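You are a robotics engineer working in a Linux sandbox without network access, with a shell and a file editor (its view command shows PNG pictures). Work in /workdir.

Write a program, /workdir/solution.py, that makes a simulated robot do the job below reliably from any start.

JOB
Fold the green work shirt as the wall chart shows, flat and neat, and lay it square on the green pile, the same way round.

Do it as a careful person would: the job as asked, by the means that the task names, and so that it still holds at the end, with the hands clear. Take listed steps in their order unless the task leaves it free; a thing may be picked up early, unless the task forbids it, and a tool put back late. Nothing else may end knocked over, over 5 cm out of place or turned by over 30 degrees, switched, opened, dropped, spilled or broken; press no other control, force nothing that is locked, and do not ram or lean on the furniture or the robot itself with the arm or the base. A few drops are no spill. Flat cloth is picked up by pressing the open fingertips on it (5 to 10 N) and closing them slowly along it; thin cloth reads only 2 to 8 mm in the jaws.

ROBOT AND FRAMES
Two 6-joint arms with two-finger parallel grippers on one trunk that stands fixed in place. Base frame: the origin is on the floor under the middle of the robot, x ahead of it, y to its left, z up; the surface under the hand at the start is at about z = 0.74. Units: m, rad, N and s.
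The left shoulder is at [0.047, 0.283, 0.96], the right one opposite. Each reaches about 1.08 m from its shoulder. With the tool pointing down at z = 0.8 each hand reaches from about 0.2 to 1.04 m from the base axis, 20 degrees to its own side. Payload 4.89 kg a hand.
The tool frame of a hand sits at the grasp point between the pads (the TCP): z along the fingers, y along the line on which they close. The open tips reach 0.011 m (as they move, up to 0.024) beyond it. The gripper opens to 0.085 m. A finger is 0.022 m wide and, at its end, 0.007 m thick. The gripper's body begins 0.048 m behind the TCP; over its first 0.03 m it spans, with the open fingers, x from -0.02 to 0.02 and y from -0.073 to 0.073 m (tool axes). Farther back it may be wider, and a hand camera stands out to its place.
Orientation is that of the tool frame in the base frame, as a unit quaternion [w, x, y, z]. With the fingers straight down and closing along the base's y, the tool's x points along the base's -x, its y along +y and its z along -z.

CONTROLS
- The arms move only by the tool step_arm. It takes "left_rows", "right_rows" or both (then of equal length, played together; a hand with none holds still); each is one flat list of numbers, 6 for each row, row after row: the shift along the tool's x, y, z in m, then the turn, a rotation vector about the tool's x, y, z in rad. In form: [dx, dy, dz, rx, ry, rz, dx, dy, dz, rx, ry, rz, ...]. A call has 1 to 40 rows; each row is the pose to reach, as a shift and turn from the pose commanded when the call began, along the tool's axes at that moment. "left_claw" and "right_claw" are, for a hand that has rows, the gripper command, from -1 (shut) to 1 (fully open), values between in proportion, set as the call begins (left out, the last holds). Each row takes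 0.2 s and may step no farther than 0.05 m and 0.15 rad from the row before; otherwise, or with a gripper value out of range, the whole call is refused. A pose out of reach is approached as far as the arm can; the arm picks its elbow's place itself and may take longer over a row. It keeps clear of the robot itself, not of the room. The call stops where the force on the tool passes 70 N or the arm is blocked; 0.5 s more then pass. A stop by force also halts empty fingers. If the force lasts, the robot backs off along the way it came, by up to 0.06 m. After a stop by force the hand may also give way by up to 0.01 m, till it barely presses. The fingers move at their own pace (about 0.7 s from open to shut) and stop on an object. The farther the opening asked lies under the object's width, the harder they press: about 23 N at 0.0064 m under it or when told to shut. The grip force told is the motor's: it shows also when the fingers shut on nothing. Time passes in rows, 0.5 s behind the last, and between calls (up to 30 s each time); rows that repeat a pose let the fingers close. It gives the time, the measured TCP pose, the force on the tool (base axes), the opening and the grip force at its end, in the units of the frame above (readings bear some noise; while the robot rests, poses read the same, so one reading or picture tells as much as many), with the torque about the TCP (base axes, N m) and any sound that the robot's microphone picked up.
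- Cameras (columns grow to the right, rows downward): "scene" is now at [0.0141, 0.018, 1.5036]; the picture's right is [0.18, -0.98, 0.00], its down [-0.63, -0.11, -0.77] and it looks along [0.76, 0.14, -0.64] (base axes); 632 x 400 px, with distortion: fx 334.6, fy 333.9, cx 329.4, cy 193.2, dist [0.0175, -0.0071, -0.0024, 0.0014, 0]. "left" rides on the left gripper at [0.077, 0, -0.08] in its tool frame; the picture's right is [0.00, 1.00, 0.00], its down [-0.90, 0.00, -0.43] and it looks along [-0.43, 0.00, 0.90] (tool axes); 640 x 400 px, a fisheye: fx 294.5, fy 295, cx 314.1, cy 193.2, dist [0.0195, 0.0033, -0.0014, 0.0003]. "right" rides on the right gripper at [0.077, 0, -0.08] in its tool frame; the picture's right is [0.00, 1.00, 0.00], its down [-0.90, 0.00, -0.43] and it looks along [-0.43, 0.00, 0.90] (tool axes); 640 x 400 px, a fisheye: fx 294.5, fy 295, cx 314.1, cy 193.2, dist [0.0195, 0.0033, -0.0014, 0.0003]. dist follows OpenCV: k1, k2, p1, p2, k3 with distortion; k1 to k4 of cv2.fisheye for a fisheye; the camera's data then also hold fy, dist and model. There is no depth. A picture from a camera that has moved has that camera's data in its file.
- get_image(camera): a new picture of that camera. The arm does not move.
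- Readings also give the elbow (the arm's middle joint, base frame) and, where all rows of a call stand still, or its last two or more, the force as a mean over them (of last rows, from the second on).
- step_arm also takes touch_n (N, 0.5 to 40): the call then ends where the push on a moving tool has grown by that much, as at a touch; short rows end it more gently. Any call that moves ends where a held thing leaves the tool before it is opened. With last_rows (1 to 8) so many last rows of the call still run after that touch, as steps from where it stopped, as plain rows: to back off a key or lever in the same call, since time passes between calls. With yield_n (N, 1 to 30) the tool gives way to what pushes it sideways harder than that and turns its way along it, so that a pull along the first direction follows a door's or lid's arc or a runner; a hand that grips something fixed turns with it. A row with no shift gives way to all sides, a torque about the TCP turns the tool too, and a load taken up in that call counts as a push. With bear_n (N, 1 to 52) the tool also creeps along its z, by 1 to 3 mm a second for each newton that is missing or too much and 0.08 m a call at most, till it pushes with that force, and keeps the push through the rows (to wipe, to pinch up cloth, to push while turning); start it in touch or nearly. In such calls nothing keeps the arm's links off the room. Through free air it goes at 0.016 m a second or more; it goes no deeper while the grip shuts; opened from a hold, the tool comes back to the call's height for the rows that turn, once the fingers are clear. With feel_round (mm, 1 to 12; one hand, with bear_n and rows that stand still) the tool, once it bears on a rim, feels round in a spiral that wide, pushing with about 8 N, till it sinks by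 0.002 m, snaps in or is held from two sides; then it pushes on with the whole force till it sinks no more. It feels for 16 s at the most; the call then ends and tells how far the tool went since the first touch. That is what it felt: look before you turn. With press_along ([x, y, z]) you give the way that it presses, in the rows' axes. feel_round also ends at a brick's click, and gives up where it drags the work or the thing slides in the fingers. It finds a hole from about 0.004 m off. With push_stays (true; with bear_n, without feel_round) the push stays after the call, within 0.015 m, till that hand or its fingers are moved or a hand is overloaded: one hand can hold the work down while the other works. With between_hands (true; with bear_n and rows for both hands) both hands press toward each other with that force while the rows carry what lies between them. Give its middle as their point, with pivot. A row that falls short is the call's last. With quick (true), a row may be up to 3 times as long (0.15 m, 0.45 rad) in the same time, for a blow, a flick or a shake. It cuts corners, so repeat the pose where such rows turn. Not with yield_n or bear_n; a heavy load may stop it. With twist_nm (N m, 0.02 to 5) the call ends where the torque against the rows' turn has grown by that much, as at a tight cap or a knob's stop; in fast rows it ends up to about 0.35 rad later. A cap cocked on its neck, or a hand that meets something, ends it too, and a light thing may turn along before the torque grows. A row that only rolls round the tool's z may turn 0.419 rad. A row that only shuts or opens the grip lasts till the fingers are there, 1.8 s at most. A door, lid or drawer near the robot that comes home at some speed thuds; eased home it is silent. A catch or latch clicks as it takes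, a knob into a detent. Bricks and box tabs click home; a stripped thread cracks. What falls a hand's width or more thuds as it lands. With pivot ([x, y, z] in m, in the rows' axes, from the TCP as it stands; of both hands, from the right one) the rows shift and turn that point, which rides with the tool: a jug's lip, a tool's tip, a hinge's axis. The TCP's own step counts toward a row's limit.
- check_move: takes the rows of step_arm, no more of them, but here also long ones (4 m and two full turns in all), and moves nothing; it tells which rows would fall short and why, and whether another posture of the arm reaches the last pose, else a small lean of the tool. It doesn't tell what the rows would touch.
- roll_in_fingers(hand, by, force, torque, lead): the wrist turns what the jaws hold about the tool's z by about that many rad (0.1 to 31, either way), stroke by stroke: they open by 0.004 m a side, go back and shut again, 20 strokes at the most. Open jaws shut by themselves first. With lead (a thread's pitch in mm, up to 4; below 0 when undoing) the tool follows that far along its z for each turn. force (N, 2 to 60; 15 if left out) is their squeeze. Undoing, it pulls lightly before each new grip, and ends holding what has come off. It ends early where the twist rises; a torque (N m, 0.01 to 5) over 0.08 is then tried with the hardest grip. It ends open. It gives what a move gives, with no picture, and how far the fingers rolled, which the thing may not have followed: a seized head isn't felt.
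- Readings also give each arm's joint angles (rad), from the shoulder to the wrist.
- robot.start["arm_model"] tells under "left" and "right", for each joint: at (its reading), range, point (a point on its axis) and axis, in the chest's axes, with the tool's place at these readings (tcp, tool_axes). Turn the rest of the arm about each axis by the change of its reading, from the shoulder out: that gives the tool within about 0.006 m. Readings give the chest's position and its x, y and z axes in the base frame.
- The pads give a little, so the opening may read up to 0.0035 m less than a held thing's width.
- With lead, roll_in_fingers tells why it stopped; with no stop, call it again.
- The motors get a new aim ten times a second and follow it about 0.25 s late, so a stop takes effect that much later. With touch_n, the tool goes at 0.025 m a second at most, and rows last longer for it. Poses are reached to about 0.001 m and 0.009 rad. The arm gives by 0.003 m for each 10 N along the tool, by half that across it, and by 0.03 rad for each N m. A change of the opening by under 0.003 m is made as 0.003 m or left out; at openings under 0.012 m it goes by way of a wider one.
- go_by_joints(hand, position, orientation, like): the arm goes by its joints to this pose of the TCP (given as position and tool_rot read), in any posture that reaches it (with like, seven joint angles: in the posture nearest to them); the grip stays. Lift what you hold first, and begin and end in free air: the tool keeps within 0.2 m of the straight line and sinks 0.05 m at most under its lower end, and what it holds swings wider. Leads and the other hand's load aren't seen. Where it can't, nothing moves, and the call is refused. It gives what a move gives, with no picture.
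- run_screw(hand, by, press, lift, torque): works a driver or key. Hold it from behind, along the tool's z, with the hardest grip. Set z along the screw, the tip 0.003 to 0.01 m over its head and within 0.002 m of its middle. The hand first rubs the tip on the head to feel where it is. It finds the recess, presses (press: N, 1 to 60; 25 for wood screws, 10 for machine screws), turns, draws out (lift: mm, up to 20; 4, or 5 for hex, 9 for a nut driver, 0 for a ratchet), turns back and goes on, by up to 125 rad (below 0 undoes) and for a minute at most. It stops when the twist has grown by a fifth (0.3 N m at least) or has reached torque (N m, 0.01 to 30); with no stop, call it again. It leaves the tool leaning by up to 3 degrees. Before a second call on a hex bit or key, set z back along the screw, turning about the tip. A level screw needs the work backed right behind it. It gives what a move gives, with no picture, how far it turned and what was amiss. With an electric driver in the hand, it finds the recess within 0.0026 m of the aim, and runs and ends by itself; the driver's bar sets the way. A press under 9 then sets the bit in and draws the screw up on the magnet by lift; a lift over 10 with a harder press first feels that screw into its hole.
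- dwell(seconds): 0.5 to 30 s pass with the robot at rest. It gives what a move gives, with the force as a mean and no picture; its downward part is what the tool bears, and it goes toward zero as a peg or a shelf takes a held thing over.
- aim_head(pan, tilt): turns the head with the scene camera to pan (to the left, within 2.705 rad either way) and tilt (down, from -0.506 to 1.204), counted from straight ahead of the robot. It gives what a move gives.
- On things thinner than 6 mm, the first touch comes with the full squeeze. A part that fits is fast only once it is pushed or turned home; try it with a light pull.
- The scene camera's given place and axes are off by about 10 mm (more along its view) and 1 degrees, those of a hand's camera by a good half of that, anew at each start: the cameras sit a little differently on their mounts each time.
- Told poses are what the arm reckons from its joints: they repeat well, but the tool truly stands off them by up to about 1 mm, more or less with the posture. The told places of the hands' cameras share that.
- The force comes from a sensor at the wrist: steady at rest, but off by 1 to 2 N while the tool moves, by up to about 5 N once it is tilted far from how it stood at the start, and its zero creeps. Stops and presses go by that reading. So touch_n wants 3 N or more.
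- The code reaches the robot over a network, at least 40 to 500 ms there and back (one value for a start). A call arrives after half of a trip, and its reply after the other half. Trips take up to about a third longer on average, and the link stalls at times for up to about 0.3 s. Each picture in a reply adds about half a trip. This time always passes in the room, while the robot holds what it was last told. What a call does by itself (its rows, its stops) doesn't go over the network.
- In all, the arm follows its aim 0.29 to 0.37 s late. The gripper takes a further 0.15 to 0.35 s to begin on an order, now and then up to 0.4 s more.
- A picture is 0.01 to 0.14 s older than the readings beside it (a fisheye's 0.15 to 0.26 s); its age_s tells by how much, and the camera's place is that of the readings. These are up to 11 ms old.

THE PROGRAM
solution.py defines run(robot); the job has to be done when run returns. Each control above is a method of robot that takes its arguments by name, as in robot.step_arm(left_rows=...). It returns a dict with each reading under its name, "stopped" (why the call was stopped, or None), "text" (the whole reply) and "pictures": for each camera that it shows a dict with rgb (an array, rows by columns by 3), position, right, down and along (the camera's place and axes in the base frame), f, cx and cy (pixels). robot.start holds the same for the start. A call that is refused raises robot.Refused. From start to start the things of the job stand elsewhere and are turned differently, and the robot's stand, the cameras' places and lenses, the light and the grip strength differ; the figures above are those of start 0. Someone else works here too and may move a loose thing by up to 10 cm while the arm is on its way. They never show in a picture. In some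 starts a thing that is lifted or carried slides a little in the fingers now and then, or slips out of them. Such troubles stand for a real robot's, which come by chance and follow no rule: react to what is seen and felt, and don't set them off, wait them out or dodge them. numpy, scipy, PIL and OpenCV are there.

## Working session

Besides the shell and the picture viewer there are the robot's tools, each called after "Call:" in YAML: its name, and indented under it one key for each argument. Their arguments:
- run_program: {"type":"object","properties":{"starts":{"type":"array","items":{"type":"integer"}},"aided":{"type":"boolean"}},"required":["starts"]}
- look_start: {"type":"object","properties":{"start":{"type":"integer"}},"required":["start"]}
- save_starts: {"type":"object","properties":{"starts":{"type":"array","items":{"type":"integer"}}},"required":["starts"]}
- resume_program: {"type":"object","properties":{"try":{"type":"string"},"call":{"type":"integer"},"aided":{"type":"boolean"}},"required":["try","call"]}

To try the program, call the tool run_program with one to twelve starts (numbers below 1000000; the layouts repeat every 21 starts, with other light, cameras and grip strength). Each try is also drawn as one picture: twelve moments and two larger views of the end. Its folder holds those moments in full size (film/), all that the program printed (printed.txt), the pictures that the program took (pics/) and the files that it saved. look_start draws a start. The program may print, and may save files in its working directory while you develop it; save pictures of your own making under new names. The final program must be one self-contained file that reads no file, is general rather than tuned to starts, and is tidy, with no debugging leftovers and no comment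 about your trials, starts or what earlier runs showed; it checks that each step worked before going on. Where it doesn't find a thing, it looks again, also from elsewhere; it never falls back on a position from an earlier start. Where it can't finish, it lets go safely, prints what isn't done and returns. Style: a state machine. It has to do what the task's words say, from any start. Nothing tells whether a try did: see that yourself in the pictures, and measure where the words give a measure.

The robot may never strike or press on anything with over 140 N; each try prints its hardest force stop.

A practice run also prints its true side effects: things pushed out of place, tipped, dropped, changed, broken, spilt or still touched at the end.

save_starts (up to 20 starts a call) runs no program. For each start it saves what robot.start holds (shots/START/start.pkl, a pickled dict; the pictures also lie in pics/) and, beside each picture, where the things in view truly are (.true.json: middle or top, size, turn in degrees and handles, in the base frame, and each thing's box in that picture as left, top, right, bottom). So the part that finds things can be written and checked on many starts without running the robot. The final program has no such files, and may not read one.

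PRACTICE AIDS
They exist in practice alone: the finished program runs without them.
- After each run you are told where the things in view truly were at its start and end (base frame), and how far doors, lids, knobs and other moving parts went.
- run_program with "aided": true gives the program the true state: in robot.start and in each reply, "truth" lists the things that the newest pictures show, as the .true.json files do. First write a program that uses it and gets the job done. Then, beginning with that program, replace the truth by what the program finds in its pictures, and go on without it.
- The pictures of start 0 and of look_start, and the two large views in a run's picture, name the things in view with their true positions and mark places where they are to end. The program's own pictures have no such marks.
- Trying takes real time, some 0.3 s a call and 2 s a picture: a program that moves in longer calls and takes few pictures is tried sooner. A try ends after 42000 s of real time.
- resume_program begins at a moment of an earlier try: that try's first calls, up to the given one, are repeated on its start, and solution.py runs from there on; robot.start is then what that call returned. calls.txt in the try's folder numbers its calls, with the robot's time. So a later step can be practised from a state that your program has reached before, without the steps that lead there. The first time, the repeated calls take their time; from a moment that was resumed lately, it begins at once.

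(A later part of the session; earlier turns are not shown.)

```bash
cd /workdir && sed -n 330,660p src/s4_states.py
```

```text
        """The pile may have been moved; keep the newer sight of it if it is a clear one."""
        pile = self.room.pile
        gear = find_print(views, cells(pile.middle - 0.22, pile.middle + 0.22), pile.gear.height)
        if gear and gear.spin is not None:
            self.room.pile = pile.following(gear)

    def measure_packet(self):
        """Find the packet by its folded edge, and see whether both hands can lay it on the pile."""
        room = self.room
        views = self.look({LEFT: self.shirt_at + [0.0, 0.12],
                           RIGHT: (self.shirt_at + [0.0, -0.25] + room.pile.middle) / 2}, QUARTER)
        self.find_pile_again(views)
        shape = Shape(views, room)
        corner = shape.tip(lambda points: points @ vec(-1.0, 1.0))[0]
        point, across = shape.edge(corner, vec(1.0, 0.0), vec(0.0, 1.0), 0.03, 0.24)
        up = -left_of(across)
        sides = [shape.profile(point, up, sign * across, 0.02, 0.14)[:, 1] for sign in (-1, 1)]
        expect(min(len(side) for side in sides) >= 5, 'the packet is not in sight')
        near, far = -np.median(sides[0]), np.median(sides[1])
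        expect(abs(far - near - STRIP_WIDTH) < 0.035, 'the packet is not of the right width')
        self.shirt_at = point + across * (near + far) / 2 + up * FOLDED_LENGTH / 2
        self.packet = Box(self.shirt_at, angle_of(up), FOLDED_LENGTH, far - near)
        if self.lack_of_room() > 0.025:
            return self.make_room
        if norm(self.shift_into_reach()) > 0.025:
            return self.fetch_pile
        self.shoulders = {}
        for hand in HANDS:
            aside = self.packet.at(0.0, -SIDE[hand] * (self.packet.width / 2 - SH_INSET))
            rim = shape.profile(aside, across, up, -0.01, 0.011)[:, 1]
            expect(len(rim) and 0.12 < np.median(rim) < 0.19, 'the shoulders do not lie flat')
            self.shoulders[hand] = aside + np.median(rim) * up
        return self.turn_over

    def shift_into_reach(self):
        """How far the pile must be slid, first sideways and then toward the robot, for the left hand to reach over it."""
        room, pile = self.room, self.room.pile
        place, steps = pile.at(pile.length / 2, pile.width / 2 - 0.03), np.arange(0.0, 0.5, 0.005)
        shift = vec(0.0, 0.0)
        for way, most in ((pile.across, room.left - 0.43 - room.right()),
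                          (-pile.along, pile.middle[0] - pile.length / 2 - max(room.front - 0.09, 0.345))):
            if span(LEFT, place + shift) > 1.02:
                needed = next((step for step in steps if span(LEFT, place + shift + step * way) < 0.98), most)
                shift += max(min(needed, most), 0.0) * way
        return shift

    def lack_of_room(self):
        """How far the packet must go to the left to lie clear of the pile, once that is within reach."""
        pile_edge = self.room.right() + self.shift_into_reach()[1]
        corners = self.packet.corners()[:, 1]
        return min(pile_edge + 0.05 - corners.min(), self.room.left - 0.035 - corners.max())

    def folded_edge(self, inset):
        """Pinches across the packet's folded edge, at an inset from its sides, and the hold that they make."""
        packet = self.packet
        grips = {hand: self.spot(packet.at(-packet.length / 2, -SIDE[hand] * (packet.width / 2 - inset)), packet.along,
                                 0.012, 0.01, near=-QUARTER).turned(SIDE[hand] * QUARTER) for hand in HANDS}
        return grips, Hold(self.room, packet.width - 2 * inset, -np.pi, -2 * np.pi)

    def make_room(self):
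        """The packet is drawn to the left by its folded edge."""
        packet, (grips, hold) = self.packet, self.folded_edge(0.04)
        start, lack = packet.at(0.012 - packet.length / 2, 0.0), self.lack_of_room()
        stops = [hold.at(start, 0.03, packet.angle + 3 * QUARTER),
                 hold.at(start + [0.0, lack - 0.015], 0.024, np.pi, (0.0, -0.5))]
        self.arms.pinch(grips, stops[1:])
        self.arms.move(stops, 0.2)
        self.arms.plan_stroke((vec(0.0, 0.04, 0.008), 1.0))
        self.shirt_at = packet.middle + [0.0, lack]
        return self.measure_packet

    def slide_pile(self, shift, lean):
        """The right hand's open fingers push the pile square to one side, as far as the shift goes that way."""
        arms, pile = self.arms, self.room.pile
        expect(self.slides < 8, 'the pile does not go where it is pushed')
        self.slides += 1
        way, size = max(((sign * way, size) for way, size in ((pile.along, pile.length), (pile.across, pile.width))
                         for sign in (-1, 1)), key=lambda side: side[0] @ shift)
        touch, travel = pile.middle - (size / 2 + 0.011) * way, float(way @ shift)

        def at(distance, height):
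            return {RIGHT: Aim(above(touch + distance * way, height), angle_of(way), lean * way, level=True)}
        arms.move([{LEFT: vantage(LEFT, vec(0.55, 0.35), -QUARTER)}])
        _, short, arms.half_turns = arms.choose_half_turns([at(-0.02, -0.002), at(travel, -0.002)])
        expect(short < 0.02, 'the side of the pile is out of reach')
        arms.move([at(0.0, 0.16), at(-0.02, 0.07), at(-0.02, -0.002)], 0.35, opening=FULL_OPENING)
        self.room.pile = pile.following(Print(pile.gear.middle + travel * way, pile.gear.height, pile.gear.spin))
        arms.move([at(distance, -0.002) for distance in np.linspace(0, travel, 2 + int(travel / 0.06))], 0.1)
        arms.move([at(travel - 0.02, 0.004), at(travel - 0.03, 0.16)], 0.25, opening=FULL_OPENING)

    def fetch_pile(self):
        if self.pile_home is None:
            self.pile_home = self.room.pile.middle
        self.slide_pile(self.shift_into_reach(), 0.0)
        return self.measure_packet

    def turn_over(self):
        """Lifted by shoulders and hem together, the packet is laid on the pile chest up, its fold first."""
        arms, pile, packet = self.arms, self.room.pile, self.packet
        fold_to_shoulders = np.mean([packet.local(point)[0] for point in self.shoulders.values()]) + packet.length / 2
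        bite = np.clip(2 * fold_to_shoulders - HEM_TO_SHOULDER + SH_OVERLAP, 0.06, 0.082)
        grips = {hand: Aim(above(point - (bite - SH_FRONT) / 2 * packet.along, 0.005), packet.angle + QUARTER,
                           -0.1 * packet.along, level=True) for hand, point in self.shoulders.items()}
        line = grips[LEFT].position[:2] - grips[RIGHT].position[:2]
        hold, angle = Hold(self.room, norm(line) + TURN_SLACK, -np.pi, -np.pi), packet.angle + 3 * QUARTER
        start = grips[RIGHT].position[:2] + line / 2
        down = [hold.at(pile.at(FOLD_LANDS + fold_to_shoulders - bite - back, 0.0), pile.gear.height + height, pile.angle + QUARTER, -lean * pile.along)
                for back, height, lean in TURN_PATH]
        over = start - 0.26 * packet.along
        lift = [hold.at(start - 0.03 * packet.along, 0.12, angle), hold.at(over, 0.39, angle),
                hold.at((over + pile.at(-0.18, 0.0)) / 2, 0.4, (angle + pile.angle + QUARTER) / 2), down[0]]
        arms.pinch(grips, [lift[1], down[0], down[-1]], bite + SH_FRONT)
        arms.move(lift, 0.3, rest=2)
        arms.move(down[1:], 0.2)
        arms.plan_stroke((np.r_[(bite + TURN_STROKE[0]) * pile.along, -TURN_STROKE[1]], 0.0))
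        return self.draw_collar

    def print_on_pile(self):
        """The print of the shirt that lies on the pile, and the views of it."""
        pile, views = self.room.pile, self.look_at_pile()
        gear = find_print(views, cells(pile.middle - 0.3, pile.middle + 0.3), pile.gear.height + 0.02)
        expect(gear and gear.spin is not None, 'the chest does not lie flat on top')
        return gear, views

    def draw_collar(self):
        """Set on the neck, the fingertips slide it over the pile's collar; the fold rolls along and gives the full length."""
        arms, pile, (gear, _) = self.arms, self.room.pile, self.print_on_pile()
        along = heading(gear.angle_near(pile.angle))
        neck = gear.middle + PRINT_TO_NECK * along
        shift = np.clip(pile.local(pile.gear.middle + PRINT_TO_NECK * pile.along) - pile.local(neck), [0.0, -0.02], [0.06, 0.02])
        if shift[0] > 0.008:
            spot = Aim(above(neck - NECK_INSET * along, pile.gear.height + 0.008), pile.angle, level=True)
            arms.set_down({RIGHT: spot}, opening=NECK_OPENING)
            arms.press([RIGHT], NECK_FORCE, 6, pile.at(shift[0] + NECK_EXTRA, shift[1]) - pile.middle)
        return self.smooth_chest

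    def smooth_chest(self):
        """The fold is springy where the sides lie doubled, so it is patted flat there."""
        pile = self.room.pile
        self.arms.pat([{hand: Aim(above(pile.at(along, aside * SIDE[hand]), pile.gear.height + 0.017),
                                  pile.angle - SIDE[hand] * QUARTER, level=True) for hand in HANDS} for along, aside in PATS])
        return self.check

    def look_at_pile(self):
        middle = self.room.pile.middle
        return self.look({LEFT: middle + [-0.05, 0.3], RIGHT: middle})

    def check(self):
        """The print must lie flat and in the middle on top of the pile, and no cloth may hang out."""
        pile, (gear, views) = self.room.pile, self.print_on_pile()
        grid = cells(pile.middle - 0.3, pile.middle + 0.3)
        out = footprint(views, grid, gear.height) & ~pile.covers(grid, 0.025)
        expect(abs(pile.local(gear.middle) - [-0.011, 0.0]).max() < 0.035 and out.sum() * CELL ** 2 < 0.001,
               'the shirt does not lie square on the pile')
        pile.gear, self.done, self.after_return = gear, True, None
        return self.return_pile

    def pile_is_away(self):
        return self.pile_home is not None and norm(self.pile_home - self.room.pile.middle) > 0.025

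    def return_pile(self):
        """If the pile has been slid, it goes back to its place."""
        if not self.pile_is_away():
            return self.after_return
        self.slide_pile(self.pile_home - self.room.pile.middle, 0.5)
        self.find_pile_again(self.look_at_pile())
        return self.return_pile

    # -- when something goes wrong

    def recovery(self, state, problem):
        """The state to go on with after a problem."""
        arms, held = self.arms, [hand for hand in HANDS if self.arms.holds(hand)]
        arms.strokes.clear()
        if state == self.survey or self.failures > MOST_FAILURES + 2:
            return None
        if self.failures > MOST_FAILURES or state == self.clear_up:
            return self.give_up
        if state in (self.make_room, self.fetch_pile, self.turn_over):
            state = self.measure_packet
        if state in (self.draw_collar, self.smooth_chest):
            state = self.check
        if isinstance(problem, Missed) and arms.misses <= 2 or not isinstance(problem, Unlike) and not arms.shut and state in (
                self.fold_second_side, self.fold_hem_up, self.measure_packet, self.check, self.return_pile):
            return state
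        arms.misses = 0
        if state == self.return_pile:
            return None
        if arms.state['time'] > MOST_TIME:
            return self.give_up
        if state == self.check or self.pile_is_away():
            self.after_return = self.take_packet if state == self.check else self.take_any
            return self.clear_up
        if not held or state in (self.take_heap, self.take_any, self.take_second_corner):
            self.shirt_at = self.middle_of_strip()
            return self.take_any
        if RIGHT in held and state in (self.hang_by_hem, self.swap_hands, self.fold_hem_up):
            return self.hand_over
        if state != self.lay_diagonal or self.keeper not in held:
            self.keeper = held[0]
        return self.take_tail

    def aside(self, hand):
        """A stop that takes a hand out of the other's way."""
        return {hand: Aim(above((0.5, self.middle_of_strip()[1] + 0.42 * SIDE[hand]), 0.42), -SIDE[hand] * QUARTER)}

    def hang_from(self, hand):
        """The other hand lets go, and the shirt is hung from this one alone."""
        arms, middle = self.arms, self.middle_of_strip()
        arms.let_go([OTHER[hand]], [self.aside(OTHER[hand])])
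        arms.move([{hand: arms.here(hand).shifted(0, 0, max(0.3 - arms.height(hand), 0))}, self.hung(hand)], 0.4, rest=2)

    def hung(self, hand):
        return {hand: Aim(above(self.middle_of_strip() + [0.0, 0.04 * SIDE[hand]], 0.82), -SIDE[hand] * QUARTER)}

    def put_down(self, hand):
        """Lay the shirt down in the free strip, the held point at its near left."""
        self.hang_from(hand)
        middle = self.shirt_at = self.middle_of_strip()
        self.arms.move([{hand: Aim(above(middle + shift, height), -SIDE[hand] * QUARTER)}
                        for shift, height in (((0.15, -0.02), 0.75), ((0.1, 0.0), 0.3), ((-0.18, 0.1), 0.03))], LAY_SPEED)

    def hand_over(self):
        """The right hand lays its hem corner down for the left hand to take."""
        self.put_down(RIGHT)
        return self.take_any

    def take_any(self):
        """Begin afresh: the left hand takes the shirt by the tip that points its way."""
        shape, front = self.inspect(), self.room.front
        tip, inward = shape.tip(lambda points: points @ heading(0.87 * np.pi) - (points[:, 0] < max(front + 0.015, 0.25)), 0.03)
        self.arms.move([self.aside(RIGHT)])
        self.arms.pinch({LEFT: self.spot(tip, inward, CORNER_INSET, 0.005, near=-1.0)},
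                        [self.hung(LEFT), {LEFT: self.hem_hold().at(self.middle_of_strip(), 0.7)[LEFT]}])
        self.keeper = LEFT
        return self.take_tail

    def take_packet(self):
        """Begin afresh with a badly folded shirt that lies on or next to the pile."""
        chest = self.room.pile.at(0.04, 0.03)
        self.arms.move([self.aside(LEFT)])
        self.arms.pinch({RIGHT: self.spot(chest, vec(0.0, 1.0), 0.0, self.room.pile.gear.height + 0.012)}, [self.hung(RIGHT)])
        self.keeper = RIGHT
        return self.take_tail

    def take_tail(self):
        """What hangs lowest from one hand is a hem corner or a sleeve: it is trailed out on the table."""
        arms, hand = self.arms, self.keeper
        expect(arms.state['time'] < MOST_TIME, 'the shirt does not come open')
        self.hang_from(hand)
        length = self.hanging(arms.position[hand], GREEN).max(initial=0.4)
        start = vec(max(self.room.front + 0.04, 0.36), self.middle_of_strip()[1] - 0.04 * SIDE[hand])
        end = start + [0.34, 0.17 * SIDE[hand]]
        arms.move([{hand: Aim(above(start, min(length + 0.03, 0.8)), -SIDE[hand] * QUARTER)}], 0.35)
        arms.move([{hand: Aim(above(end, length - 0.27), -SIDE[hand] * QUARTER)}], LAY_SPEED)
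        return self.pinch_tail

    def pinch_tail(self):
        """The free hand takes the tail. After two rounds the hands hold a hem corner and the opposite sleeve."""
        arms, hand, kept = self.arms, OTHER[self.keeper], self.arms.place(self.keeper)
        way = unit(vec(-2.0, SIDE[hand]))
        tip, inward = Shape(self.look({hand: kept + 0.33 * way}), self.room).tip(lambda points: points @ way)
        long = arms.height(self.keeper) > 0.39
        arms.pinch({hand: self.spot(tip, inward, CORNER_INSET, 0.004, near=-SIDE[hand])},
                   [self.doubled_hold()[1] if long else self.hung(hand)])
        self.keeper = hand
        return self.lay_diagonal if long else self.take_tail

    def lay_diagonal(self):
        self.lay_doubled(0.68)
        return self.take_collar

    def take_collar(self):
        """With the diagonal laid down, the tip on the near right is the collar, if the left hand has the hem."""
        arms = self.arms
        shape = Shape(self.look({RIGHT: arms.place(LEFT) + [-0.22, -0.5]}), self.room)
        tip, inward = shape.tip(lambda points: points @ heading(-0.886 * np.pi))
        arms.pinch({RIGHT: self.spot(tip, inward, CORNER_INSET, 0.004, near=1.0)}, [self.doubled_hold()[1]])
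        return self.lay_half_folded

    def swap_hands(self):
        """The chest faces the robot: the hem is laid down lengthwise, so that the hands can change corners."""
        hold, middle = self.hem_hold(), self.middle_of_strip()
        self.shirt_at = middle = vec(max(self.room.front + 0.29, 0.56), middle[1])
        self.arms.move([hold.at(middle + [0.0, -0.05], 0.7, 0.0)], 0.3)
        self.arms.move([hold.at(middle + [0.0, aside], height, 0.0) for aside, height in ((-0.07, 0.24), (0.15, 0.03))], LAY_SPEED)
        return self.take_hem

    def take_hem(self):
        shape = self.inspect()
        self.arms.pinch({hand: self.spot(*shape.tip(lambda points: points @ vec(-0.6 * SIDE[hand], 1.0)), CORNER_INSET,
                                         near=-1.0 if hand == LEFT else 4.0) for hand in HANDS},
                        [self.hem_hold().at(self.middle_of_strip(), 0.7)])
        return self.hang_by_hem

    def clear_up(self):
        """Set down what is held and take the hands away."""
        for hand in HANDS:
            if self.arms.holds(hand) and self.arms.height(hand) > 0.1:
                self.put_down(hand)
                break
        self.arms.let_go(HANDS)
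        return self.return_pile

    def give_up(self):
        self.after_return = None
        return self.clear_up


TAB = (0.015, 0.008, -0.1, 0.036)
MOST_FAILURES, MOST_TIME = 6, 400
FIRST_RISE, STRIP_WIDTH, SIDE_LOSS, HEM_LEAN = 0.052, 0.265, {LEFT: 0.005, RIGHT: 0.035}, 0.75
HEM_GRIP, HEM_TRAVEL, HEM_H, HEM_SPREAD, HEM_STROKE = (0.028, 0.0225, 0.055), 0.548, 0.032, 0.023, 0.08
HEM_LIFT, HEM_DRAWS = 0.27, 0.11
SH_INSET, SH_OVERLAP, SH_FRONT, HEM_TO_SHOULDER = 0.028, 0.036, 0.002, 0.664
PRINT_TO_NECK, NECK_INSET, NECK_OPENING, NECK_FORCE, NECK_EXTRA = 0.2, 0.018, 0.07, 5.0, 0.004
TURN_PATH = ((0.345, 0.326, 0.0), (0.275, 0.28, 0.0), (0.183, 0.22, 0.1), (0.097, 0.15, 0.3), (0.035, 0.08, 0.55), (0.0, 0.036, 0.7))
TURN_SLACK, FOLD_LANDS, TURN_STROKE = 0.005, -0.183, (0.006, 0.012)
PATS, PAT_FORCE = ((-0.03, 0.11), (-0.095, 0.118), (-0.12, 0.09), (-0.125, 0.118)), 10.0


def run(robot):
    job = Job(robot)
    job.run(job.survey)
```

```bash
cd /workdir && cat src/s2_vision.py
```

```text
# ---------------------------------------------------------------- seeing

CELL = 0.0025
UNSEEN, BARE, GREEN, PALE, THING = range(5)
CLOTH_HEIGHT = 0.005


def cells(low, high, cell=CELL):
    """A grid of places on the table; the first index runs along x."""
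    ranges = (np.arange(a, b, cell, dtype='f4') for a, b in zip(low, high))
    return np.stack(np.meshgrid(*ranges, indexing='ij'), -1)


def disc(radius):
    return cv2.getStructuringElement(cv2.MORPH_ELLIPSE, (2 * radius + 1, 2 * radius + 1))


def opened(mask, radius):
    return cv2.morphologyEx(mask.astype('u1'), cv2.MORPH_OPEN, disc(radius)) > 0


def closed(mask, radius):
    return cv2.morphologyEx(mask.astype('u1'), cv2.MORPH_CLOSE, disc(radius)) > 0


def grown(mask, radius):
    return cv2.dilate(mask.astype('u1'), disc(radius)) > 0


def blobs(mask, least):
    """The connected parts of a mask that have at least so many cells, the largest first."""
    _, labels, stats, _ = cv2.connectedComponentsWithStats(mask.astype('u1'))
    sizes = stats[1:, cv2.CC_STAT_AREA]
    return [labels == 1 + i for i in np.argsort(-sizes) if sizes[i] >= least]


def border(mask):
    """The cells along the outer border of a mask's largest part, in order."""
    contours, _ = cv2.findContours(mask.astype('u1'), cv2.RETR_EXTERNAL, cv2.CHAIN_APPROX_NONE)
    return max(contours, key=cv2.contourArea)[:, 0]


def filled(mask):
    return cv2.fillPoly(np.zeros(mask.shape, 'u1'), [border(mask)], 1) > 0


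class Box:
    """A rectangle on the table: its middle, the way its length points, its size, and any print on it."""

    def __init__(self, middle, angle, length, width, gear=None):
        self.middle, self.angle, self.length, self.width = np.asarray(middle, float), angle, length, width
        self.gear = gear
        self.along = heading(angle)
        self.across = left_of(self.along)

    def at(self, along, across):
        return self.middle + along * self.along + across * self.across

    def local(self, points):
        return (points - self.middle) @ np.array([self.along, self.across]).T

    def covers(self, points, margin=0.0):
        local = abs(self.local(points))
        return (local[..., 0] < self.length / 2 + margin) & (local[..., 1] < self.width / 2 + margin)

    def corners(self):
        return np.array([self.at(a * self.length / 2, b * self.width / 2) for a in (-1, 1) for b in (-1, 1)])

    def following(self, gear):
        """This box, moved as its print has moved."""
        angle = self.angle + gear.angle_near(self.gear.spin) - self.gear.spin
        middle = Box(gear.middle, angle, 0.0, 0.0).at(*-self.local(self.gear.middle))
        return Box(middle, angle, self.length, self.width, gear)


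class View:
    """A picture whose pixels are sorted into bare wood, green cloth and pale print."""

    def __init__(self, camera, picture, mount, wood=None):
        self.camera, self.picture = camera, picture
        self.remount(mount)
        red, green, blue = cv2.split(np.log(cv2.GaussianBlur(picture['rgb'], (0, 0), 0.8).astype('f4') + 2))
        self.light, tint = green, np.dstack([red - green, green - blue, green])
        if wood is None:
            samples = self.sample(tint, cells((0.5, -0.4), (0.9, 0.2), 0.01), 0.0).reshape(-1, 3)
            wood = np.median(samples[(samples[:, 0] > 0) & (samples[:, 2] > 4)], axis=0)
        self.wood = wood
        redder, yellower, lighter = cv2.split(tint - wood.astype('f4'))
        by_fingers = np.arange(len(green))[:, None] > picture['cy'] + 20
        self.kinds = np.select([(redder < -0.26) & (yellower > -0.25) & (green > 2.5),
                                (abs(redder - 0.035) < 0.105) & (abs(yellower - 0.03) < 0.25) & (lighter > -0.75),
                                (redder < -0.07) & (yellower > -0.42) & (lighter > -0.35),
                                by_fingers & (lighter < -0.5)],
                               [GREEN, BARE, PALE, UNSEEN], THING).astype('u1')
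        self.kinds[(self.kinds == PALE) & grown(opened(self.kinds == BARE, 1), 2)] = THING

    def pose(self, mount):
        """The camera's place and axes, given by how much it is shifted and turned on its mount."""
        axes = np.array([self.picture[name] for name in ('right', 'down', 'along')])
        return self.picture['position'] + mount[:3] @ axes, turn(mount[3:]) @ axes

    def remount(self, mount):
        self.place, self.axes = self.pose(mount)

    def pixels(self, points):
        lens, k = self.picture, np.asarray(self.picture['dist'], 'f4')
        x, y, z = np.moveaxis((points - self.place.astype('f4')) @ self.axes.T.astype('f4'), -1, 0)
        if lens['model'] == 'fisheye':
            r = np.sqrt(x * x + y * y) + 1e-9
            angle = np.arctan2(r, z)
            t, seen = angle * angle, angle < 1.05
            scale = angle * (1 + t * (k[0] + t * (k[1] + t * (k[2] + t * k[3])))) / r
            u, v = x * scale, y * scale
        else:
            x, y = x / np.maximum(z, 1e-3), y / np.maximum(z, 1e-3)
            t = x * x + y * y
            scale, seen = 1 + t * (k[0] + t * (k[1] + t * k[4])), (z > 0) & (t < 2.2)
            u = x * scale + 2 * k[2] * x * y + k[3] * (t + 2 * x * x)
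            v = y * scale + 2 * k[3] * x * y + k[2] * (t + 2 * y * y)
        return (np.where(seen, u * lens['f'] + lens['cx'], -9).astype('f4'),
                np.where(seen, v * lens['fy'] + lens['cy'], -9).astype('f4'))

    def sample(self, image, grid, height):
        """What an image of this view shows at a grid's places, at a height over the table."""
        u, v = self.pixels(np.dstack([grid, np.full(grid.shape[:2], TABLE + height, 'f4')]))
        return cv2.remap(image, u, v, cv2.INTER_NEAREST if image.dtype == np.uint8 else cv2.INTER_LINEAR)

    def lifted(self, points, height, to):
        """Where the lines of sight to points at one height pass another height."""
        over = self.place[2] - TABLE
        return self.place[:2] + (points - self.place[:2]) * ((over - to) / (over - height))

    def plan(self, grid, height):
        return self.sample(self.kinds, grid, height)


class Eyes:
    """Takes views, with what is known about each camera's mount and colour cast."""

    def __init__(self, robot):
        self.robot = robot
        self.mounts = {camera: np.zeros(6) for camera in robot.start['pictures']}
        self.first = {camera: View(camera, picture, self.mounts[camera])
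                      for camera, picture in robot.start['pictures'].items()}

    def view(self, camera):
        picture = self.robot.get_image(camera=camera)['pictures'][camera]
        return View(camera, picture, self.mounts[camera], self.first[camera].wood)


def grain(view, grid):
    """The wood's grain as a view shows it, and where it shows any."""
    steep = np.linalg.norm(grid - view.place[:2], axis=2) < 1.25 * (view.place[2] - TABLE)
    valid = (~grown(~closed(view.plan(grid, 0.0) == BARE, 1), 4) & steep).astype('f4')
    light = view.sample(view.light, grid, 0.0) * valid

    def mean(sigma):
        return cv2.GaussianBlur(light, (0, 0), sigma) / (cv2.GaussianBlur(valid, (0, 0), sigma) + 1e-6)
    return np.clip(mean(1.0) - mean(5.0), -0.03, 0.03) * valid, valid


def grain_matches(first, second, reach, half=24):
    """Patches of grain that two views share: (cell, shift in cells, weight matrix) for each."""
    (a, a_valid), (b, b_valid) = first, second
    shared = cv2.blur(a_valid * b_valid, (2 * half, 2 * half))
    rim = half + reach
    for i, j in itertools.product(range(rim, a.shape[0] - rim, 28), range(rim, a.shape[1] - rim, 28)):
        if shared[i, j] < 0.85:
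            continue
        score = cv2.matchTemplate(b[i - rim:i + rim, j - rim:j + rim], a[i - half:i + half, j - half:j + half],
                                  cv2.TM_CCOEFF_NORMED)
        p, q = np.unravel_index(score.argmax(), score.shape)
        if score[p, q] < 0.45 or min(p, q) < 1 or max(p, q) > 2 * reach - 1:
            continue
        s = score[p - 1:p + 2, q - 1:q + 2].astype(float)
        mixed = (s[0, 2] + s[2, 0] - s[0, 0] - s[2, 2]) / 4
        bend = np.array([[2 * s[1, 1] - s[0, 1] - s[2, 1], mixed], [mixed, 2 * s[1, 1] - s[1, 0] - s[1, 2]]])
        if np.linalg.eigvalsh(bend)[0] > 0.003:
            offset = np.linalg.solve(bend, [(s[2, 1] - s[0, 1]) / 2, (s[1, 2] - s[1, 0]) / 2])
            yield (i, j), vec(p, q) - reach + offset, np.linalg.cholesky(bend / (1.1 - s[1, 1])).T


def calibrate(views, mounts):
    """Find how the hand cameras really sit, so that all views agree about the wood's grain."""
    grid = cells((0.15, -0.9), (1.25, 0.65))
    spread = np.tile(np.repeat([0.004, 0.007], 3), 2)
    for reach in (9, 4):
        grains = [grain(view, grid) for view in views]
        matches = [(m, n, grid[cell], grid[cell] + shift * CELL, weight)
                   for m, n in itertools.combinations(range(len(views)), 2)
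                   for cell, shift, weight in grain_matches(grains[m], grains[n], reach)]
        if len(matches) < 10:
            return False
        m, n, here, there, weights = (np.array(column) for column in zip(*matches))
        rays = [np.array([views[v].axes @ (above(p, 0.0) - views[v].place) for v, p in zip(which, points)])
                for which, points in ((m, here), (n, there))]

        def misfit(guess):
            trial = dict(zip(HANDS, (guess * spread).reshape(2, 6)))
            places, axes = (np.array(column) for column in zip(*(v.pose(trial[v.camera]) for v in views)))
            hits = []
            for which, ray in zip((m, n), rays):
                way = np.einsum('ni,nij->nj', ray, axes[which])
                hits.append(places[which, :2] + way[:, :2] * (TABLE - places[which, 2:]) / way[:, 2:])
            return np.r_[np.einsum('nij,nj->ni', weights, (hits[0] - hits[1]) / CELL).ravel() * 2, guess * 0.5]
        guess = np.concatenate([mounts[hand] for hand in HANDS]) / spread
        for loss in ('soft_l1', 'cauchy'):
            guess = least_squares(misfit, guess, loss=loss, max_nfev=25).x
        mounts.update(zip(HANDS, (guess * spread).reshape(2, 6)))
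        for view in views:
            view.remount(mounts[view.camera])
    return True


def find_room(views, room):
    """Fill in the table's edges from where bare wood is seen."""
    grid = cells((0.05, -1.3), (1.45, 0.9), 0.005)
    bare = blobs(opened(np.any([view.plan(grid, 0.0) == BARE for view in views], axis=0), 1), 4000)
    if not bare:
        return False
    x, y = grid[:, 0, 0], grid[0, :, 1]
    rows, columns = x[bare[0].sum(1) > 50], y[bare[0].sum(0) > 12]
    room.front, room.back, room.wall = float(rows[0]), float(rows[-1]) - 0.01, float(columns[0]) + 0.02
    return True


def find_clutter(views, room):
    """Fill in where the other things on the table begin, left of the pile."""
    grid = cells((room.front + 0.025, room.right() + 0.3), (room.front + 0.66, room.right() + 1.1), 0.005)
    plans = np.array([view.plan(grid, 0.003) for view in views])
    bare = opened((plans == BARE).any(0), 1)
    cloth = grown(opened((plans == GREEN).any(0) & ~bare, 2), 6)
    things = blobs(opened(((plans >= PALE).sum(0) >= 2) & ~bare & ~cloth, 1), 10)
    points = np.vstack([grid[thing] for thing in things] + [grid[-1, -1]])
    room.left = float(points[:, 1].min())
    room.tall = max(float(points[points[:, 0] > room.front + 0.42, 1].min()) - 0.02, room.left)


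class Print:
    """The gear on a shirt's chest: its middle, its height, and its turn (to within a tooth) if it lies whole."""

    TEETH, FIRST_TOOTH, AREA = 12, -0.166, 0.0085

    def __init__(self, middle, height, spin):
        self.middle, self.height, self.spin = middle, height, spin

    def angle_near(self, angle):
        return angle + wrap(self.spin - angle, 2 * np.pi / self.TEETH)


def prints_in(view, grid, height, allowed):
    """Pale patches amid green in one view: (merit, middle, gear phase or None) for each."""
    plan = view.plan(grid, height)
    found = []
    for patch in blobs(closed(opened(plan == PALE, 1), 3), 40)[:8]:
        shape = filled(patch)
        middle, area = grid[shape].mean(0), shape.sum() * CELL ** 2
        amid = (plan[grown(shape, 5) & ~grown(shape, 2)] == GREEN).mean()
        if area < 1.6 * Print.AREA and amid > 0.3 and allowed(middle):
            spokes = grid[grown(shape, 2) & (plan == PALE)] - middle
            phase = np.exp(1j * Print.TEETH * np.arctan2(spokes[:, 1], spokes[:, 0])).mean()
            whole = amid > 0.9 and area > 0.65 * Print.AREA and abs(phase) > 0.03
            found.append((area * amid ** 2 * (1 + 3 * whole), middle, phase if whole else None))
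    return found


def find_print(views, grid, height, allowed=lambda middle: True):
    """The best print on a grid, located by all the views that show it; None if there is none."""
    seen = [(max(found, key=lambda f: f[0]), view) for view in views
            for found in [prints_in(view, grid, height, allowed)] if found]
    if not seen:
        return None
    (top, anchor, phase), _ = max(seen, key=lambda s: s[0][0])
    seen = [(f, view) for f, view in seen if f[0] > 0.3 * top and norm(f[1] - anchor) < 0.1]
    weights = np.array([f[0] / top for f, _ in seen])[:, None]

    def sightings(at):
        return np.array([view.lifted(f[1], height, at) for f, view in seen])

    def middle(at):
        return (weights * sightings(at)).sum(0) / weights.sum()
    doubt = 0.012 if phase is None else 0.002
    at = min(np.arange(0.004, 0.15, 0.002),
             key=lambda h: (weights * (sightings(h) - middle(h)) ** 2).sum() / doubt ** 2 + ((h - height) / 0.02) ** 2)
    phases = [f[2] for f, _ in seen if f[2] is not None]
    spin = None if phase is None else np.angle(sum(phases)) / Print.TEETH - Print.FIRST_TOOTH
    return Print(middle(at), float(at), spin)


def footprint(views, grid, height):
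    """Where a flat green thing of this height stands: no view sees wood at its foot or at its top."""
    plans = np.array([view.plan(grid, at) for view in views for at in (0.004, height - 0.004)])
    return opened((plans == GREEN).any(0) & ~(plans == BARE).any(0), 2)


def find_pile(views, grid):
    """The pile's top shirt as a box whose length points to the collar, with its print; None if unseen."""
    gear = find_print(views, grid, 0.04)
    if gear is None or gear.spin is None:
        return None
    grid = cells(gear.middle - 0.3, gear.middle + 0.3)
    stands = footprint(views, grid, gear.height) | (np.linalg.norm(grid - gear.middle, axis=2) < 0.09)

    def fit(box):
        return stands[box.covers(grid, -0.015)].mean() - stands[box.covers(grid, 0.05) & ~box.covers(grid, 0.02)].mean()
    pile = max((Box(gear.middle + 0.027 * heading(angle), angle, FOLDED_LENGTH, FOLDED_WIDTH, gear)
                for angle in map(gear.angle_near, (-0.52, 0.0, 0.52))), key=fit)
    return pile if fit(pile) > 0.6 else None


class Shape:
    """The shirt's outline on the table, merged from several views, without what the pile covers or hides."""

    def __init__(self, views, room):
        pile, grid = room.pile, cells((room.front - 0.04, room.wall), (room.back, room.left + 0.25))
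        plans = np.array([view.plan(grid, CLOTH_HEIGHT) for view in views])
        bare, on_pile = (plans == BARE).any(0), pile.covers(grid, 0.025)
        for plan, view in zip(plans, views):
            plan[on_pile | pile.covers(view.lifted(grid, CLOTH_HEIGHT, pile.gear.height), 0.015)] = UNSEEN
        green = opened((plans == GREEN).any(0) & ~bare, 1)
        pale = (plans == PALE).any(0) & ~bare & grown(green, 12) & (grid[..., 1] < room.left - 0.01)
        parts = blobs(opened(closed(green | pale, 2) & ~bare, 1), 1500)
        if not parts:
            raise Unlike('the shirt is not in sight')
        mask = filled(max(parts, key=lambda part: (part & green).sum()))
        columns, rows = border(mask).T
        self.views, self.grid, self.mask, self.points = views, grid, mask, grid[mask].astype(float)
        self.outline = grid[rows, columns].astype(float)
        self.free = grown(bare, 4)[rows, columns] | (abs(self.outline[:, 0] - room.front) < 0.02)
        self.middle, self.area = self.points.mean(0), len(self.points) * CELL ** 2

    def covers(self, point):
        i, j = np.round((point - self.grid[0, 0]) / CELL).astype(int)
        return 0 <= i < self.mask.shape[0] and 0 <= j < self.mask.shape[1] and bool(self.mask[i, j])

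    def find_print(self, height):
        grid = cells(self.points.min(0) - 0.08, self.points.max(0) + 0.08)
        return find_print(self.views, grid, height,
                          lambda middle: np.linalg.norm(self.points - middle, axis=1).min() < 0.02)

    def tip(self, score, reach=0.05):
        """The free outline point where a score is highest, and the way into the cloth from there."""
        values = np.where(self.free, score(self.outline), -np.inf)
        if not np.isfinite(values.max()):
            raise Unlike('no free edge of the shirt is in sight')
        best = self.outline[values.argmax()]
        point = self.outline[(values > values.max() - 0.003) & (np.linalg.norm(self.outline - best, axis=1) < 0.03)].mean(0)
        return point, unit(self.points[np.linalg.norm(self.points - point, axis=1) < reach].mean(0) - point)

    def profile(self, origin, along, outward, low, high):
        """How far the cloth reaches outward from a line, centimetre by centimetre along it."""
        t, r = (self.outline - origin) @ along, (self.outline - origin) @ outward
        rows = []
        for at in np.arange(low, high, 0.01):
            near = np.flatnonzero(abs(t - at) < 0.005)
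            if len(near) and self.free[near[r[near].argmax()]]:
                rows.append((at, r[near].max() + CELL / 2))
        return np.array(rows).reshape(-1, 2)

    def edge(self, origin, along, outward, low, high):
        """The straight line that fits such a profile: (its point abreast of the origin, its direction)."""
        t, r = self.profile(origin, along, outward, low, high).T
        if len(t) < 6:
            raise Unlike('an edge of the shirt is not in sight')
        i, j = np.triu_indices(len(t), len(t) // 3)
        slope = np.median((r[j] - r[i]) / (t[j] - t[i]))
        return origin + outward * np.median(r - slope * t), unit(along + slope * outward)
```

```bash
cd /workdir && cat src/s9_debug.py; cat dev/endkin.py
```

```text
# ================================================================ practice only
import time as _time, pickle as _pickle, base64 as _b64
_LOG = open('log.txt', 'w')
_T0 = _time.time()
_NOW = {'state': 'start', 'n': 0}
exec(_VARIANTS)


def log(*a):
    print(*a, file=_LOG, flush=True)


def _r(v, k=3):
    return np.round(np.asarray(v, float), k).tolist()


class Logged:
    def __init__(self, robot):
        self.r, self.start, self.Refused, self.last = robot, robot.start, robot.Refused, None
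        self.note('start', robot.start, {})

    def note(self, name, r, k):
        extra = {a: b for a, b in k.items() if not a.endswith('_rows')}
        rows = max([len(b) // 6 for a, b in k.items() if a.endswith('_rows')] + [0])
        log(f"#{_NOW['n']} {_NOW['state']} {name} rows={rows} {extra} t={r.get('time')} wall={_time.time() - _T0:.0f} stopped={r.get('stopped')}")
        if name == 'step_arm':
            for h in HANDS:
                if h + '_rows' in k:
                    log('    ', h, _r(r[h + '_position'], 4), 'F', _r(r[h + '_wrist_force'], 1), 'w', r[h + '_gripper_width'])
        for t in r.get('truth') or []:
            if t['name'] == 'green work shirt' and t != self.last or 'folded green' in t['name'] and (name == 'start' or _NOW['state'] in ('measure_packet', 'return_pile') and name == 'get_image' and k['camera'] == 'right'):
                if t['name'] == 'green work shirt':
                    self.last = t
                log('     T', {a: b for a, b in t.items() if a != 'box'})

    def __getattr__(self, name):
        def call(**k):
            try:
                r = getattr(self.r, name)(**k)
            except self.Refused as e:
                log('REFUSED', name, e)
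                raise
            _NOW['n'] += 1
            self.note(name, r, k)
            return r
        return call


def expect(condition, otherwise):
    if not condition:
        log('UNLIKE', otherwise)
        if not any(k in otherwise for k in LAX):
            raise Unlike(otherwise)


def _freeze(o):
    if isinstance(o, View):
        return ('__obj__', 'View', {'wood': _freeze(np.array(o.wood))})
    if type(o).__name__ in ('Box', 'Print', 'Room', 'Arms', 'Eyes', 'Job'):
        return ('__obj__', type(o).__name__, {k: _freeze(v) for k, v in vars(o).items() if k not in ('robot', 'room') and not callable(v)})
    if type(o) is dict:
        return {k: _freeze(v) for k, v in o.items() if k not in ('pictures', 'truth', 'text', 'arm_model')}
    if type(o) in (tuple, list):
        return [_freeze(v) for v in o]
    if isinstance(o, np.ndarray):
        return ('__arr__', o.tolist())
    if isinstance(o, np.generic):
        return o.item()
    return o


def _thaw(o):
    if isinstance(o, tuple) and o and o[0] == '__obj__':
        x = globals()[o[1]].__new__(globals()[o[1]])
        x.__dict__.update({k: _thaw(v) for k, v in o[2].items()})
        return x
    if isinstance(o, tuple) and o and o[0] == '__arr__':
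        return np.array(o[1])
    if type(o) in (tuple, list):
        return [_thaw(v) for v in o]
    if type(o) is dict:
        return {k: _thaw(v) for k, v in o.items()}
    return o


def _wrap_state(name):
    f = getattr(Job, name)

    def g(self):
        _NOW['state'] = name
        log('=====', name, self.arms.state['time'])
        with open('states.txt', 'a') as out:
            print(repr((_NOW['n'], name, _freeze(self), _freeze(self.room))), file=out)
        if self.arms.state['time'] > STOP_AT or name in UNTIL and _NOW.get('begun'):
            print('stopped before', name)
            return None
        _NOW['begun'] = True
        if FORCE == 'tail' and name == 'lay_half_folded' and not _NOW.get('forced'):
            _NOW['forced'] = 1
            raise Unlike('forced')
        try:
            return f(self)
        except (Trouble, Unlike) as e:
            if isinstance(e, Unlike) and name in END_ON:
                print('ended in', name, e)
                return None
            raise
        except Exception as e:
            import traceback
            log(traceback.format_exc())
            print('crash', repr(e))
            return None
    g.__name__ = name
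    setattr(Job, name, g)


_look, _move, _pinch, _stretch = Job.look, Arms.move, Arms.pinch, Arms.stretch
_LATE = ('smooth_first_side', 'fold_second_side', 'fold_hem_up', 'make_room', 'turn_over')


def _closeups(self, at, d=0.14):
    stop = {h: vantage(h, at + [0.0, d * SIDE[h]], -SIDE[h] * QUARTER, 0.24) for h in HANDS if span(h, at + [0.0, d * SIDE[h]]) < 0.95}
    back = {h: self.arms.here(h) for h in stop}
    _move(self.arms, [stop], rest=2)
    for h in stop:
        self.robot.get_image(camera=h)
    if len(stop) == 2:
        _move(self.arms, [back])


def _scan(self):
    pile = self.room.pile
    base = vantage(RIGHT, pile.middle, pile.angle + QUARTER, 0.33)
    for d, e in ((-0.06, 0.02), (0.0, -0.04), (0.06, 0.02)):
        _move(self.arms, [{RIGHT: base.shifted(*(d * pile.along + e * pile.across), 0)}], rest=2, opening=FULL_OPENING)
        log('     scan')
        self.robot.get_image(camera=RIGHT)


def _look2(self, targets, inward=0.0):
    views = _look(self, targets, inward)
    if _NOW['state'] in _LATE + ('check', 'measure_packet'):
        self.robot.get_image(camera='scene')
    if _NOW['state'] == 'check' and SCAN:
        _scan(self)
    if _NOW['state'] in CLOSE and _NOW.get('closed') != _NOW['state']:
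        _NOW['closed'] = _NOW['state']
        _closeups(self, self.room.pile.middle if _NOW['state'] == 'check' else self.shirt_at)
    return views


def _move2(self, stops, *a, **k):
    _move(self, stops, *a, **k)
    if len(self.shut) and _NOW['state'] in ('hang_by_hem', 'lay_face_down', 'lay_diagonal', 'swap_hands') + _LATE:
        self.robot.get_image(camera='scene')
        if _NOW['state'] in SEE:
            for h in HANDS:
                self.robot.get_image(camera=h)


_pat = Arms.pat


def _pat2(self, stops):
    self.robot.get_image(camera='scene')
    _pat(self, stops)


Arms.pat = _pat2


def _pinch2(self, spots, *a, **k):
    log('     pinch', {h: (_r(a.position), round(float(a.yaw), 2)) for h, a in spots.items()})
    _pinch(self, spots, *a, **k)
    if _NOW['state'] in SEE:
        for h in spots:
            self.robot.get_image(camera=h)


def _stretch2(self, most):
    r = _stretch(self, most)
    log('     stretch', round(r, 4))
    return r


_hanging = Job.hanging


def _hanging2(self, top, kind):
    d = _hanging(self, top, kind)
    log('     hanging', kind, len(d), _r(np.percentile(d, [0, 50, 100])) if len(d) else None)
    if FORCE == 'swap' and kind == PALE and not _NOW.get('forced'):
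        _NOW['forced'] = 1
        return np.full(100, PRINT_AT)
    return d


Job.hanging = _hanging2
Job.look, Arms.move, Arms.pinch, Arms.stretch = _look2, _move2, _pinch2, _stretch2
exec(_EXTRA)
for _n in [n for n, f in vars(Job).items() if n in STATES or n.startswith('x_')]:
    _wrap_state(_n)


def run(robot):
    globals().update(COMMON)
    if RESUME:
        _NOW['n'], name, job, room = RESUME
        job, room, robot = _thaw(job), _thaw(room), Logged(robot)
        job.robot = job.arms.robot = job.eyes.robot = robot
        job.room = job.arms.room = room
        job.after_return = None
        for v in job.eyes.first.values():
            v.wood = np.array(v.wood)
        job.run(getattr(job, BEGIN or name))
        return
    key = round(robot.start['left_position'][0], 4)
    globals().update(VARIANTS.get(key, {}))
    log('variant', VARIANTS.get(key))
    job = Job(Logged(robot))
    job.run(job.survey)
"""kinematics of the end phase with ideal perception in all layouts"""
import sys,os,pickle
G={}; exec(''.join(open('/workdir/src/'+f).read() for f in('s1_geom.py','s2_vision.py','s3_motion.py','s4_states.py')),G); globals().update(G)
L={0:(.34,.43,(.68,-.424),-5),1:(.39,.08,(.748,-.757),-4),2:(.29,.08,(.565,-.752),13),3:(.29,.38,(.585,-.416),-10),4:(.24,.43,(.566,-.399),-10),5:(.19,.38,(.464,-.38),0),6:(.34,.33,(.657,-.50),-10),7:(.24,.48,(.503,-.384),-1),8:(.19,.38,(.566,-.456),-7),9:(.44,.03,(.771,-.797),3),10:(.19,.38,(.56,-.416),20),11:(.39,.18,(.731,-.606),14),12:(.29,.18,(.611,-.627),-2),13:(.29,.38,(.559,-.472),7),14:(.24,.33,(.462,-.44),-1),15:(.29,.38,(.667,-.446),-4),16:(.34,.33,(.626,-.529),11),17:(.19,.38,(.484,-.481),8),18:(.34,.43,(.599,-.332),-1),19:(.34,.33,(.685,-.51),11),20:(.24,.33,(.597,-.516),7)}
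class Bot:
    class Refused(Exception): pass
    start={h+k:v for h,y in((LEFT,.24),(RIGHT,-.2)) for k,v in(('_position',vec(.5,y,1.1)),('_tool_rot',[0,0,1,0]),('_gripper_width',.005),('_wrist_force',[0,0,5.]))}
    start['time']=0
G['Eyes']=lambda r:None
def trial(n,shift=(0,0),dyaw=0,verbose=False,why=False):
    xf,yp,pc,yaw=L[n]; job=Job(Bot); room=job.room; arms=job.arms
    room.front,room.back,room.wall,room.left,room.tall=xf,xf+.79,yp-1.034,yp+.004,yp+.175
    a=np.radians(yaw+dyaw); pc=vec(*pc)+shift; room.pile=Box(pc,a,.36,.286,Print(pc-.027*heading(a),.034,a)); W={}; now=['']; rows=[0]
    def play(track,opening=None,**feel):
        for i in range(len(next(iter(track.values())))):
            rows[0]+=1; old={h:(arms.position[h],arms.yaw[h],arms.lean[h]) for h in HANDS}
            for t in(.5,1):
                B={}; w=W.setdefault(now[0],dict(apart=9,clear=9,stretch=0,near=9,side=0,roll=0))
                for h in HANDS:
                    p,y,l=[o+(q-o)*t for o,q in zip(old[h],track[h][i])] if h in track else old[h]
                    b,st,sw,ro=[x[0] for x in arm_shape(h,p,tool_frame(y,l)[None])]; B[h]=b
                    ro+=2*np.pi*np.round((angle_of(p-arm_base(h))-y-ro)/(2*np.pi))
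                    c=room.clearance(b[2:-1])-BALL_RADII[2:-1]
                    if why and c.min()<-.005: print(now[0],h,c.argmin()+2,b[c.argmin()+2].round(2),c.min().round(3),p.round(2),round(y,2),l.round(2))
                    w['clear']=min(w['clear'],(room.clearance(b[2:-1])-BALL_RADII[2:-1]).min()); w['stretch']=max(w['stretch'],st); w['near']=min(w['near'],st); w['side']=max(w['side'],abs(sw)); w['roll']=max(w['roll'],abs(ro))
                D=np.linalg.norm(B[LEFT][:,None]-B[RIGHT],axis=2)-BALL_RADII[:,None]-BALL_RADII; w['apart']=min(w['apart'],D.min())
            for h in track: arms.position[h],arms.yaw[h],arms.lean[h]=track[h][i]
            if verbose: print(now[0],{h:(arms.position[h].round(2).tolist(),round(arms.yaw[h],2),arms.lean[h].round(2).tolist()) for h in HANDS},round(D.min(),3),np.unravel_index(D.argmin(),D.shape))
    arms.play=play; arms.read_pose=lambda *a,**k:None
    near=max(xf+.08,.39)-.04; hem=room.left-.03; origin=vec(near,hem); up=vec(0,-1.); across=vec(1.,0)
    drag=max(np.clip(room.right()+.06-(hem-COLLAR_AT),0,.13),1.15*(span(LEFT,origin+.03*across+.6*up)-1.03))
    mid=origin+up*(COLLAR_AT-.18-drag)+across*.135; out=[]
    def look(t,i=0.):
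        stop={hand: vantage(hand, vec(*target), -SIDE[hand]*i) for hand,target in t.items()}
        if any(h in arms.shut or arms.height(h)<.15 for h in stop): arms.let_go(list(stop),[stop])
        else: arms.half_turns.update(dict.fromkeys(stop,0.)); arms.move([stop])
    job.look=look
    try:
        for _ in range(6):
            now[0]='measure'; look({LEFT:mid+[0,.12],RIGHT:(mid+[0,-.25]+room.pile.middle)/2},QUARTER); job.packet=Box(mid,-QUARTER,.36,.275)
            if job.lack_of_room()>.025: now[0]='room'; out.append('room%.2f'%job.lack_of_room()); job.make_room(); mid=job.shirt_at; look({LEFT:mid+[0,.12],RIGHT:(mid+[0,-.25]+room.pile.middle)/2},QUARTER)
            elif norm(job.shift_into_reach())>.025: now[0]='fetch'; out.append('fetch%s'%job.shift_into_reach().round(2)); job.fetch_pile()
            else: break
        out.append('gap%.2f'%(mid[1]-.18-room.right()))
        job.shoulders={h:job.packet.at(.172,-SIDE[h]*.11) for h in HANDS}
        now[0]='turn'; job.turn_over(); now[0]='pat'; job.smooth_chest(); now[0]='check'; job.look_at_pile()
        while job.pile_is_away(): now[0]='back'; job.slide_pile(job.pile_home-room.pile.middle,.5); job.look_at_pile()
    except Unlike as e: out.append('UNLIKE '+now[0]+' '+str(e))
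    bad=[f'{s}:{k}={v:.3f}' for s,w in W.items() for k,v in w.items() if dict(apart=v<.012,clear=v<-.001,stretch=v>.807,near=v<.19,side=v>.89,roll=v>3.0)[k]]
    print(n,'drag%.2f'%drag,*out,'rows',rows[0],'|',*bad,flush=True)
if __name__=='__main__':
    o=eval(sys.argv[2]) if len(sys.argv)>2 else {}
    for n in eval(sys.argv[1]): trial(n,**o)
```

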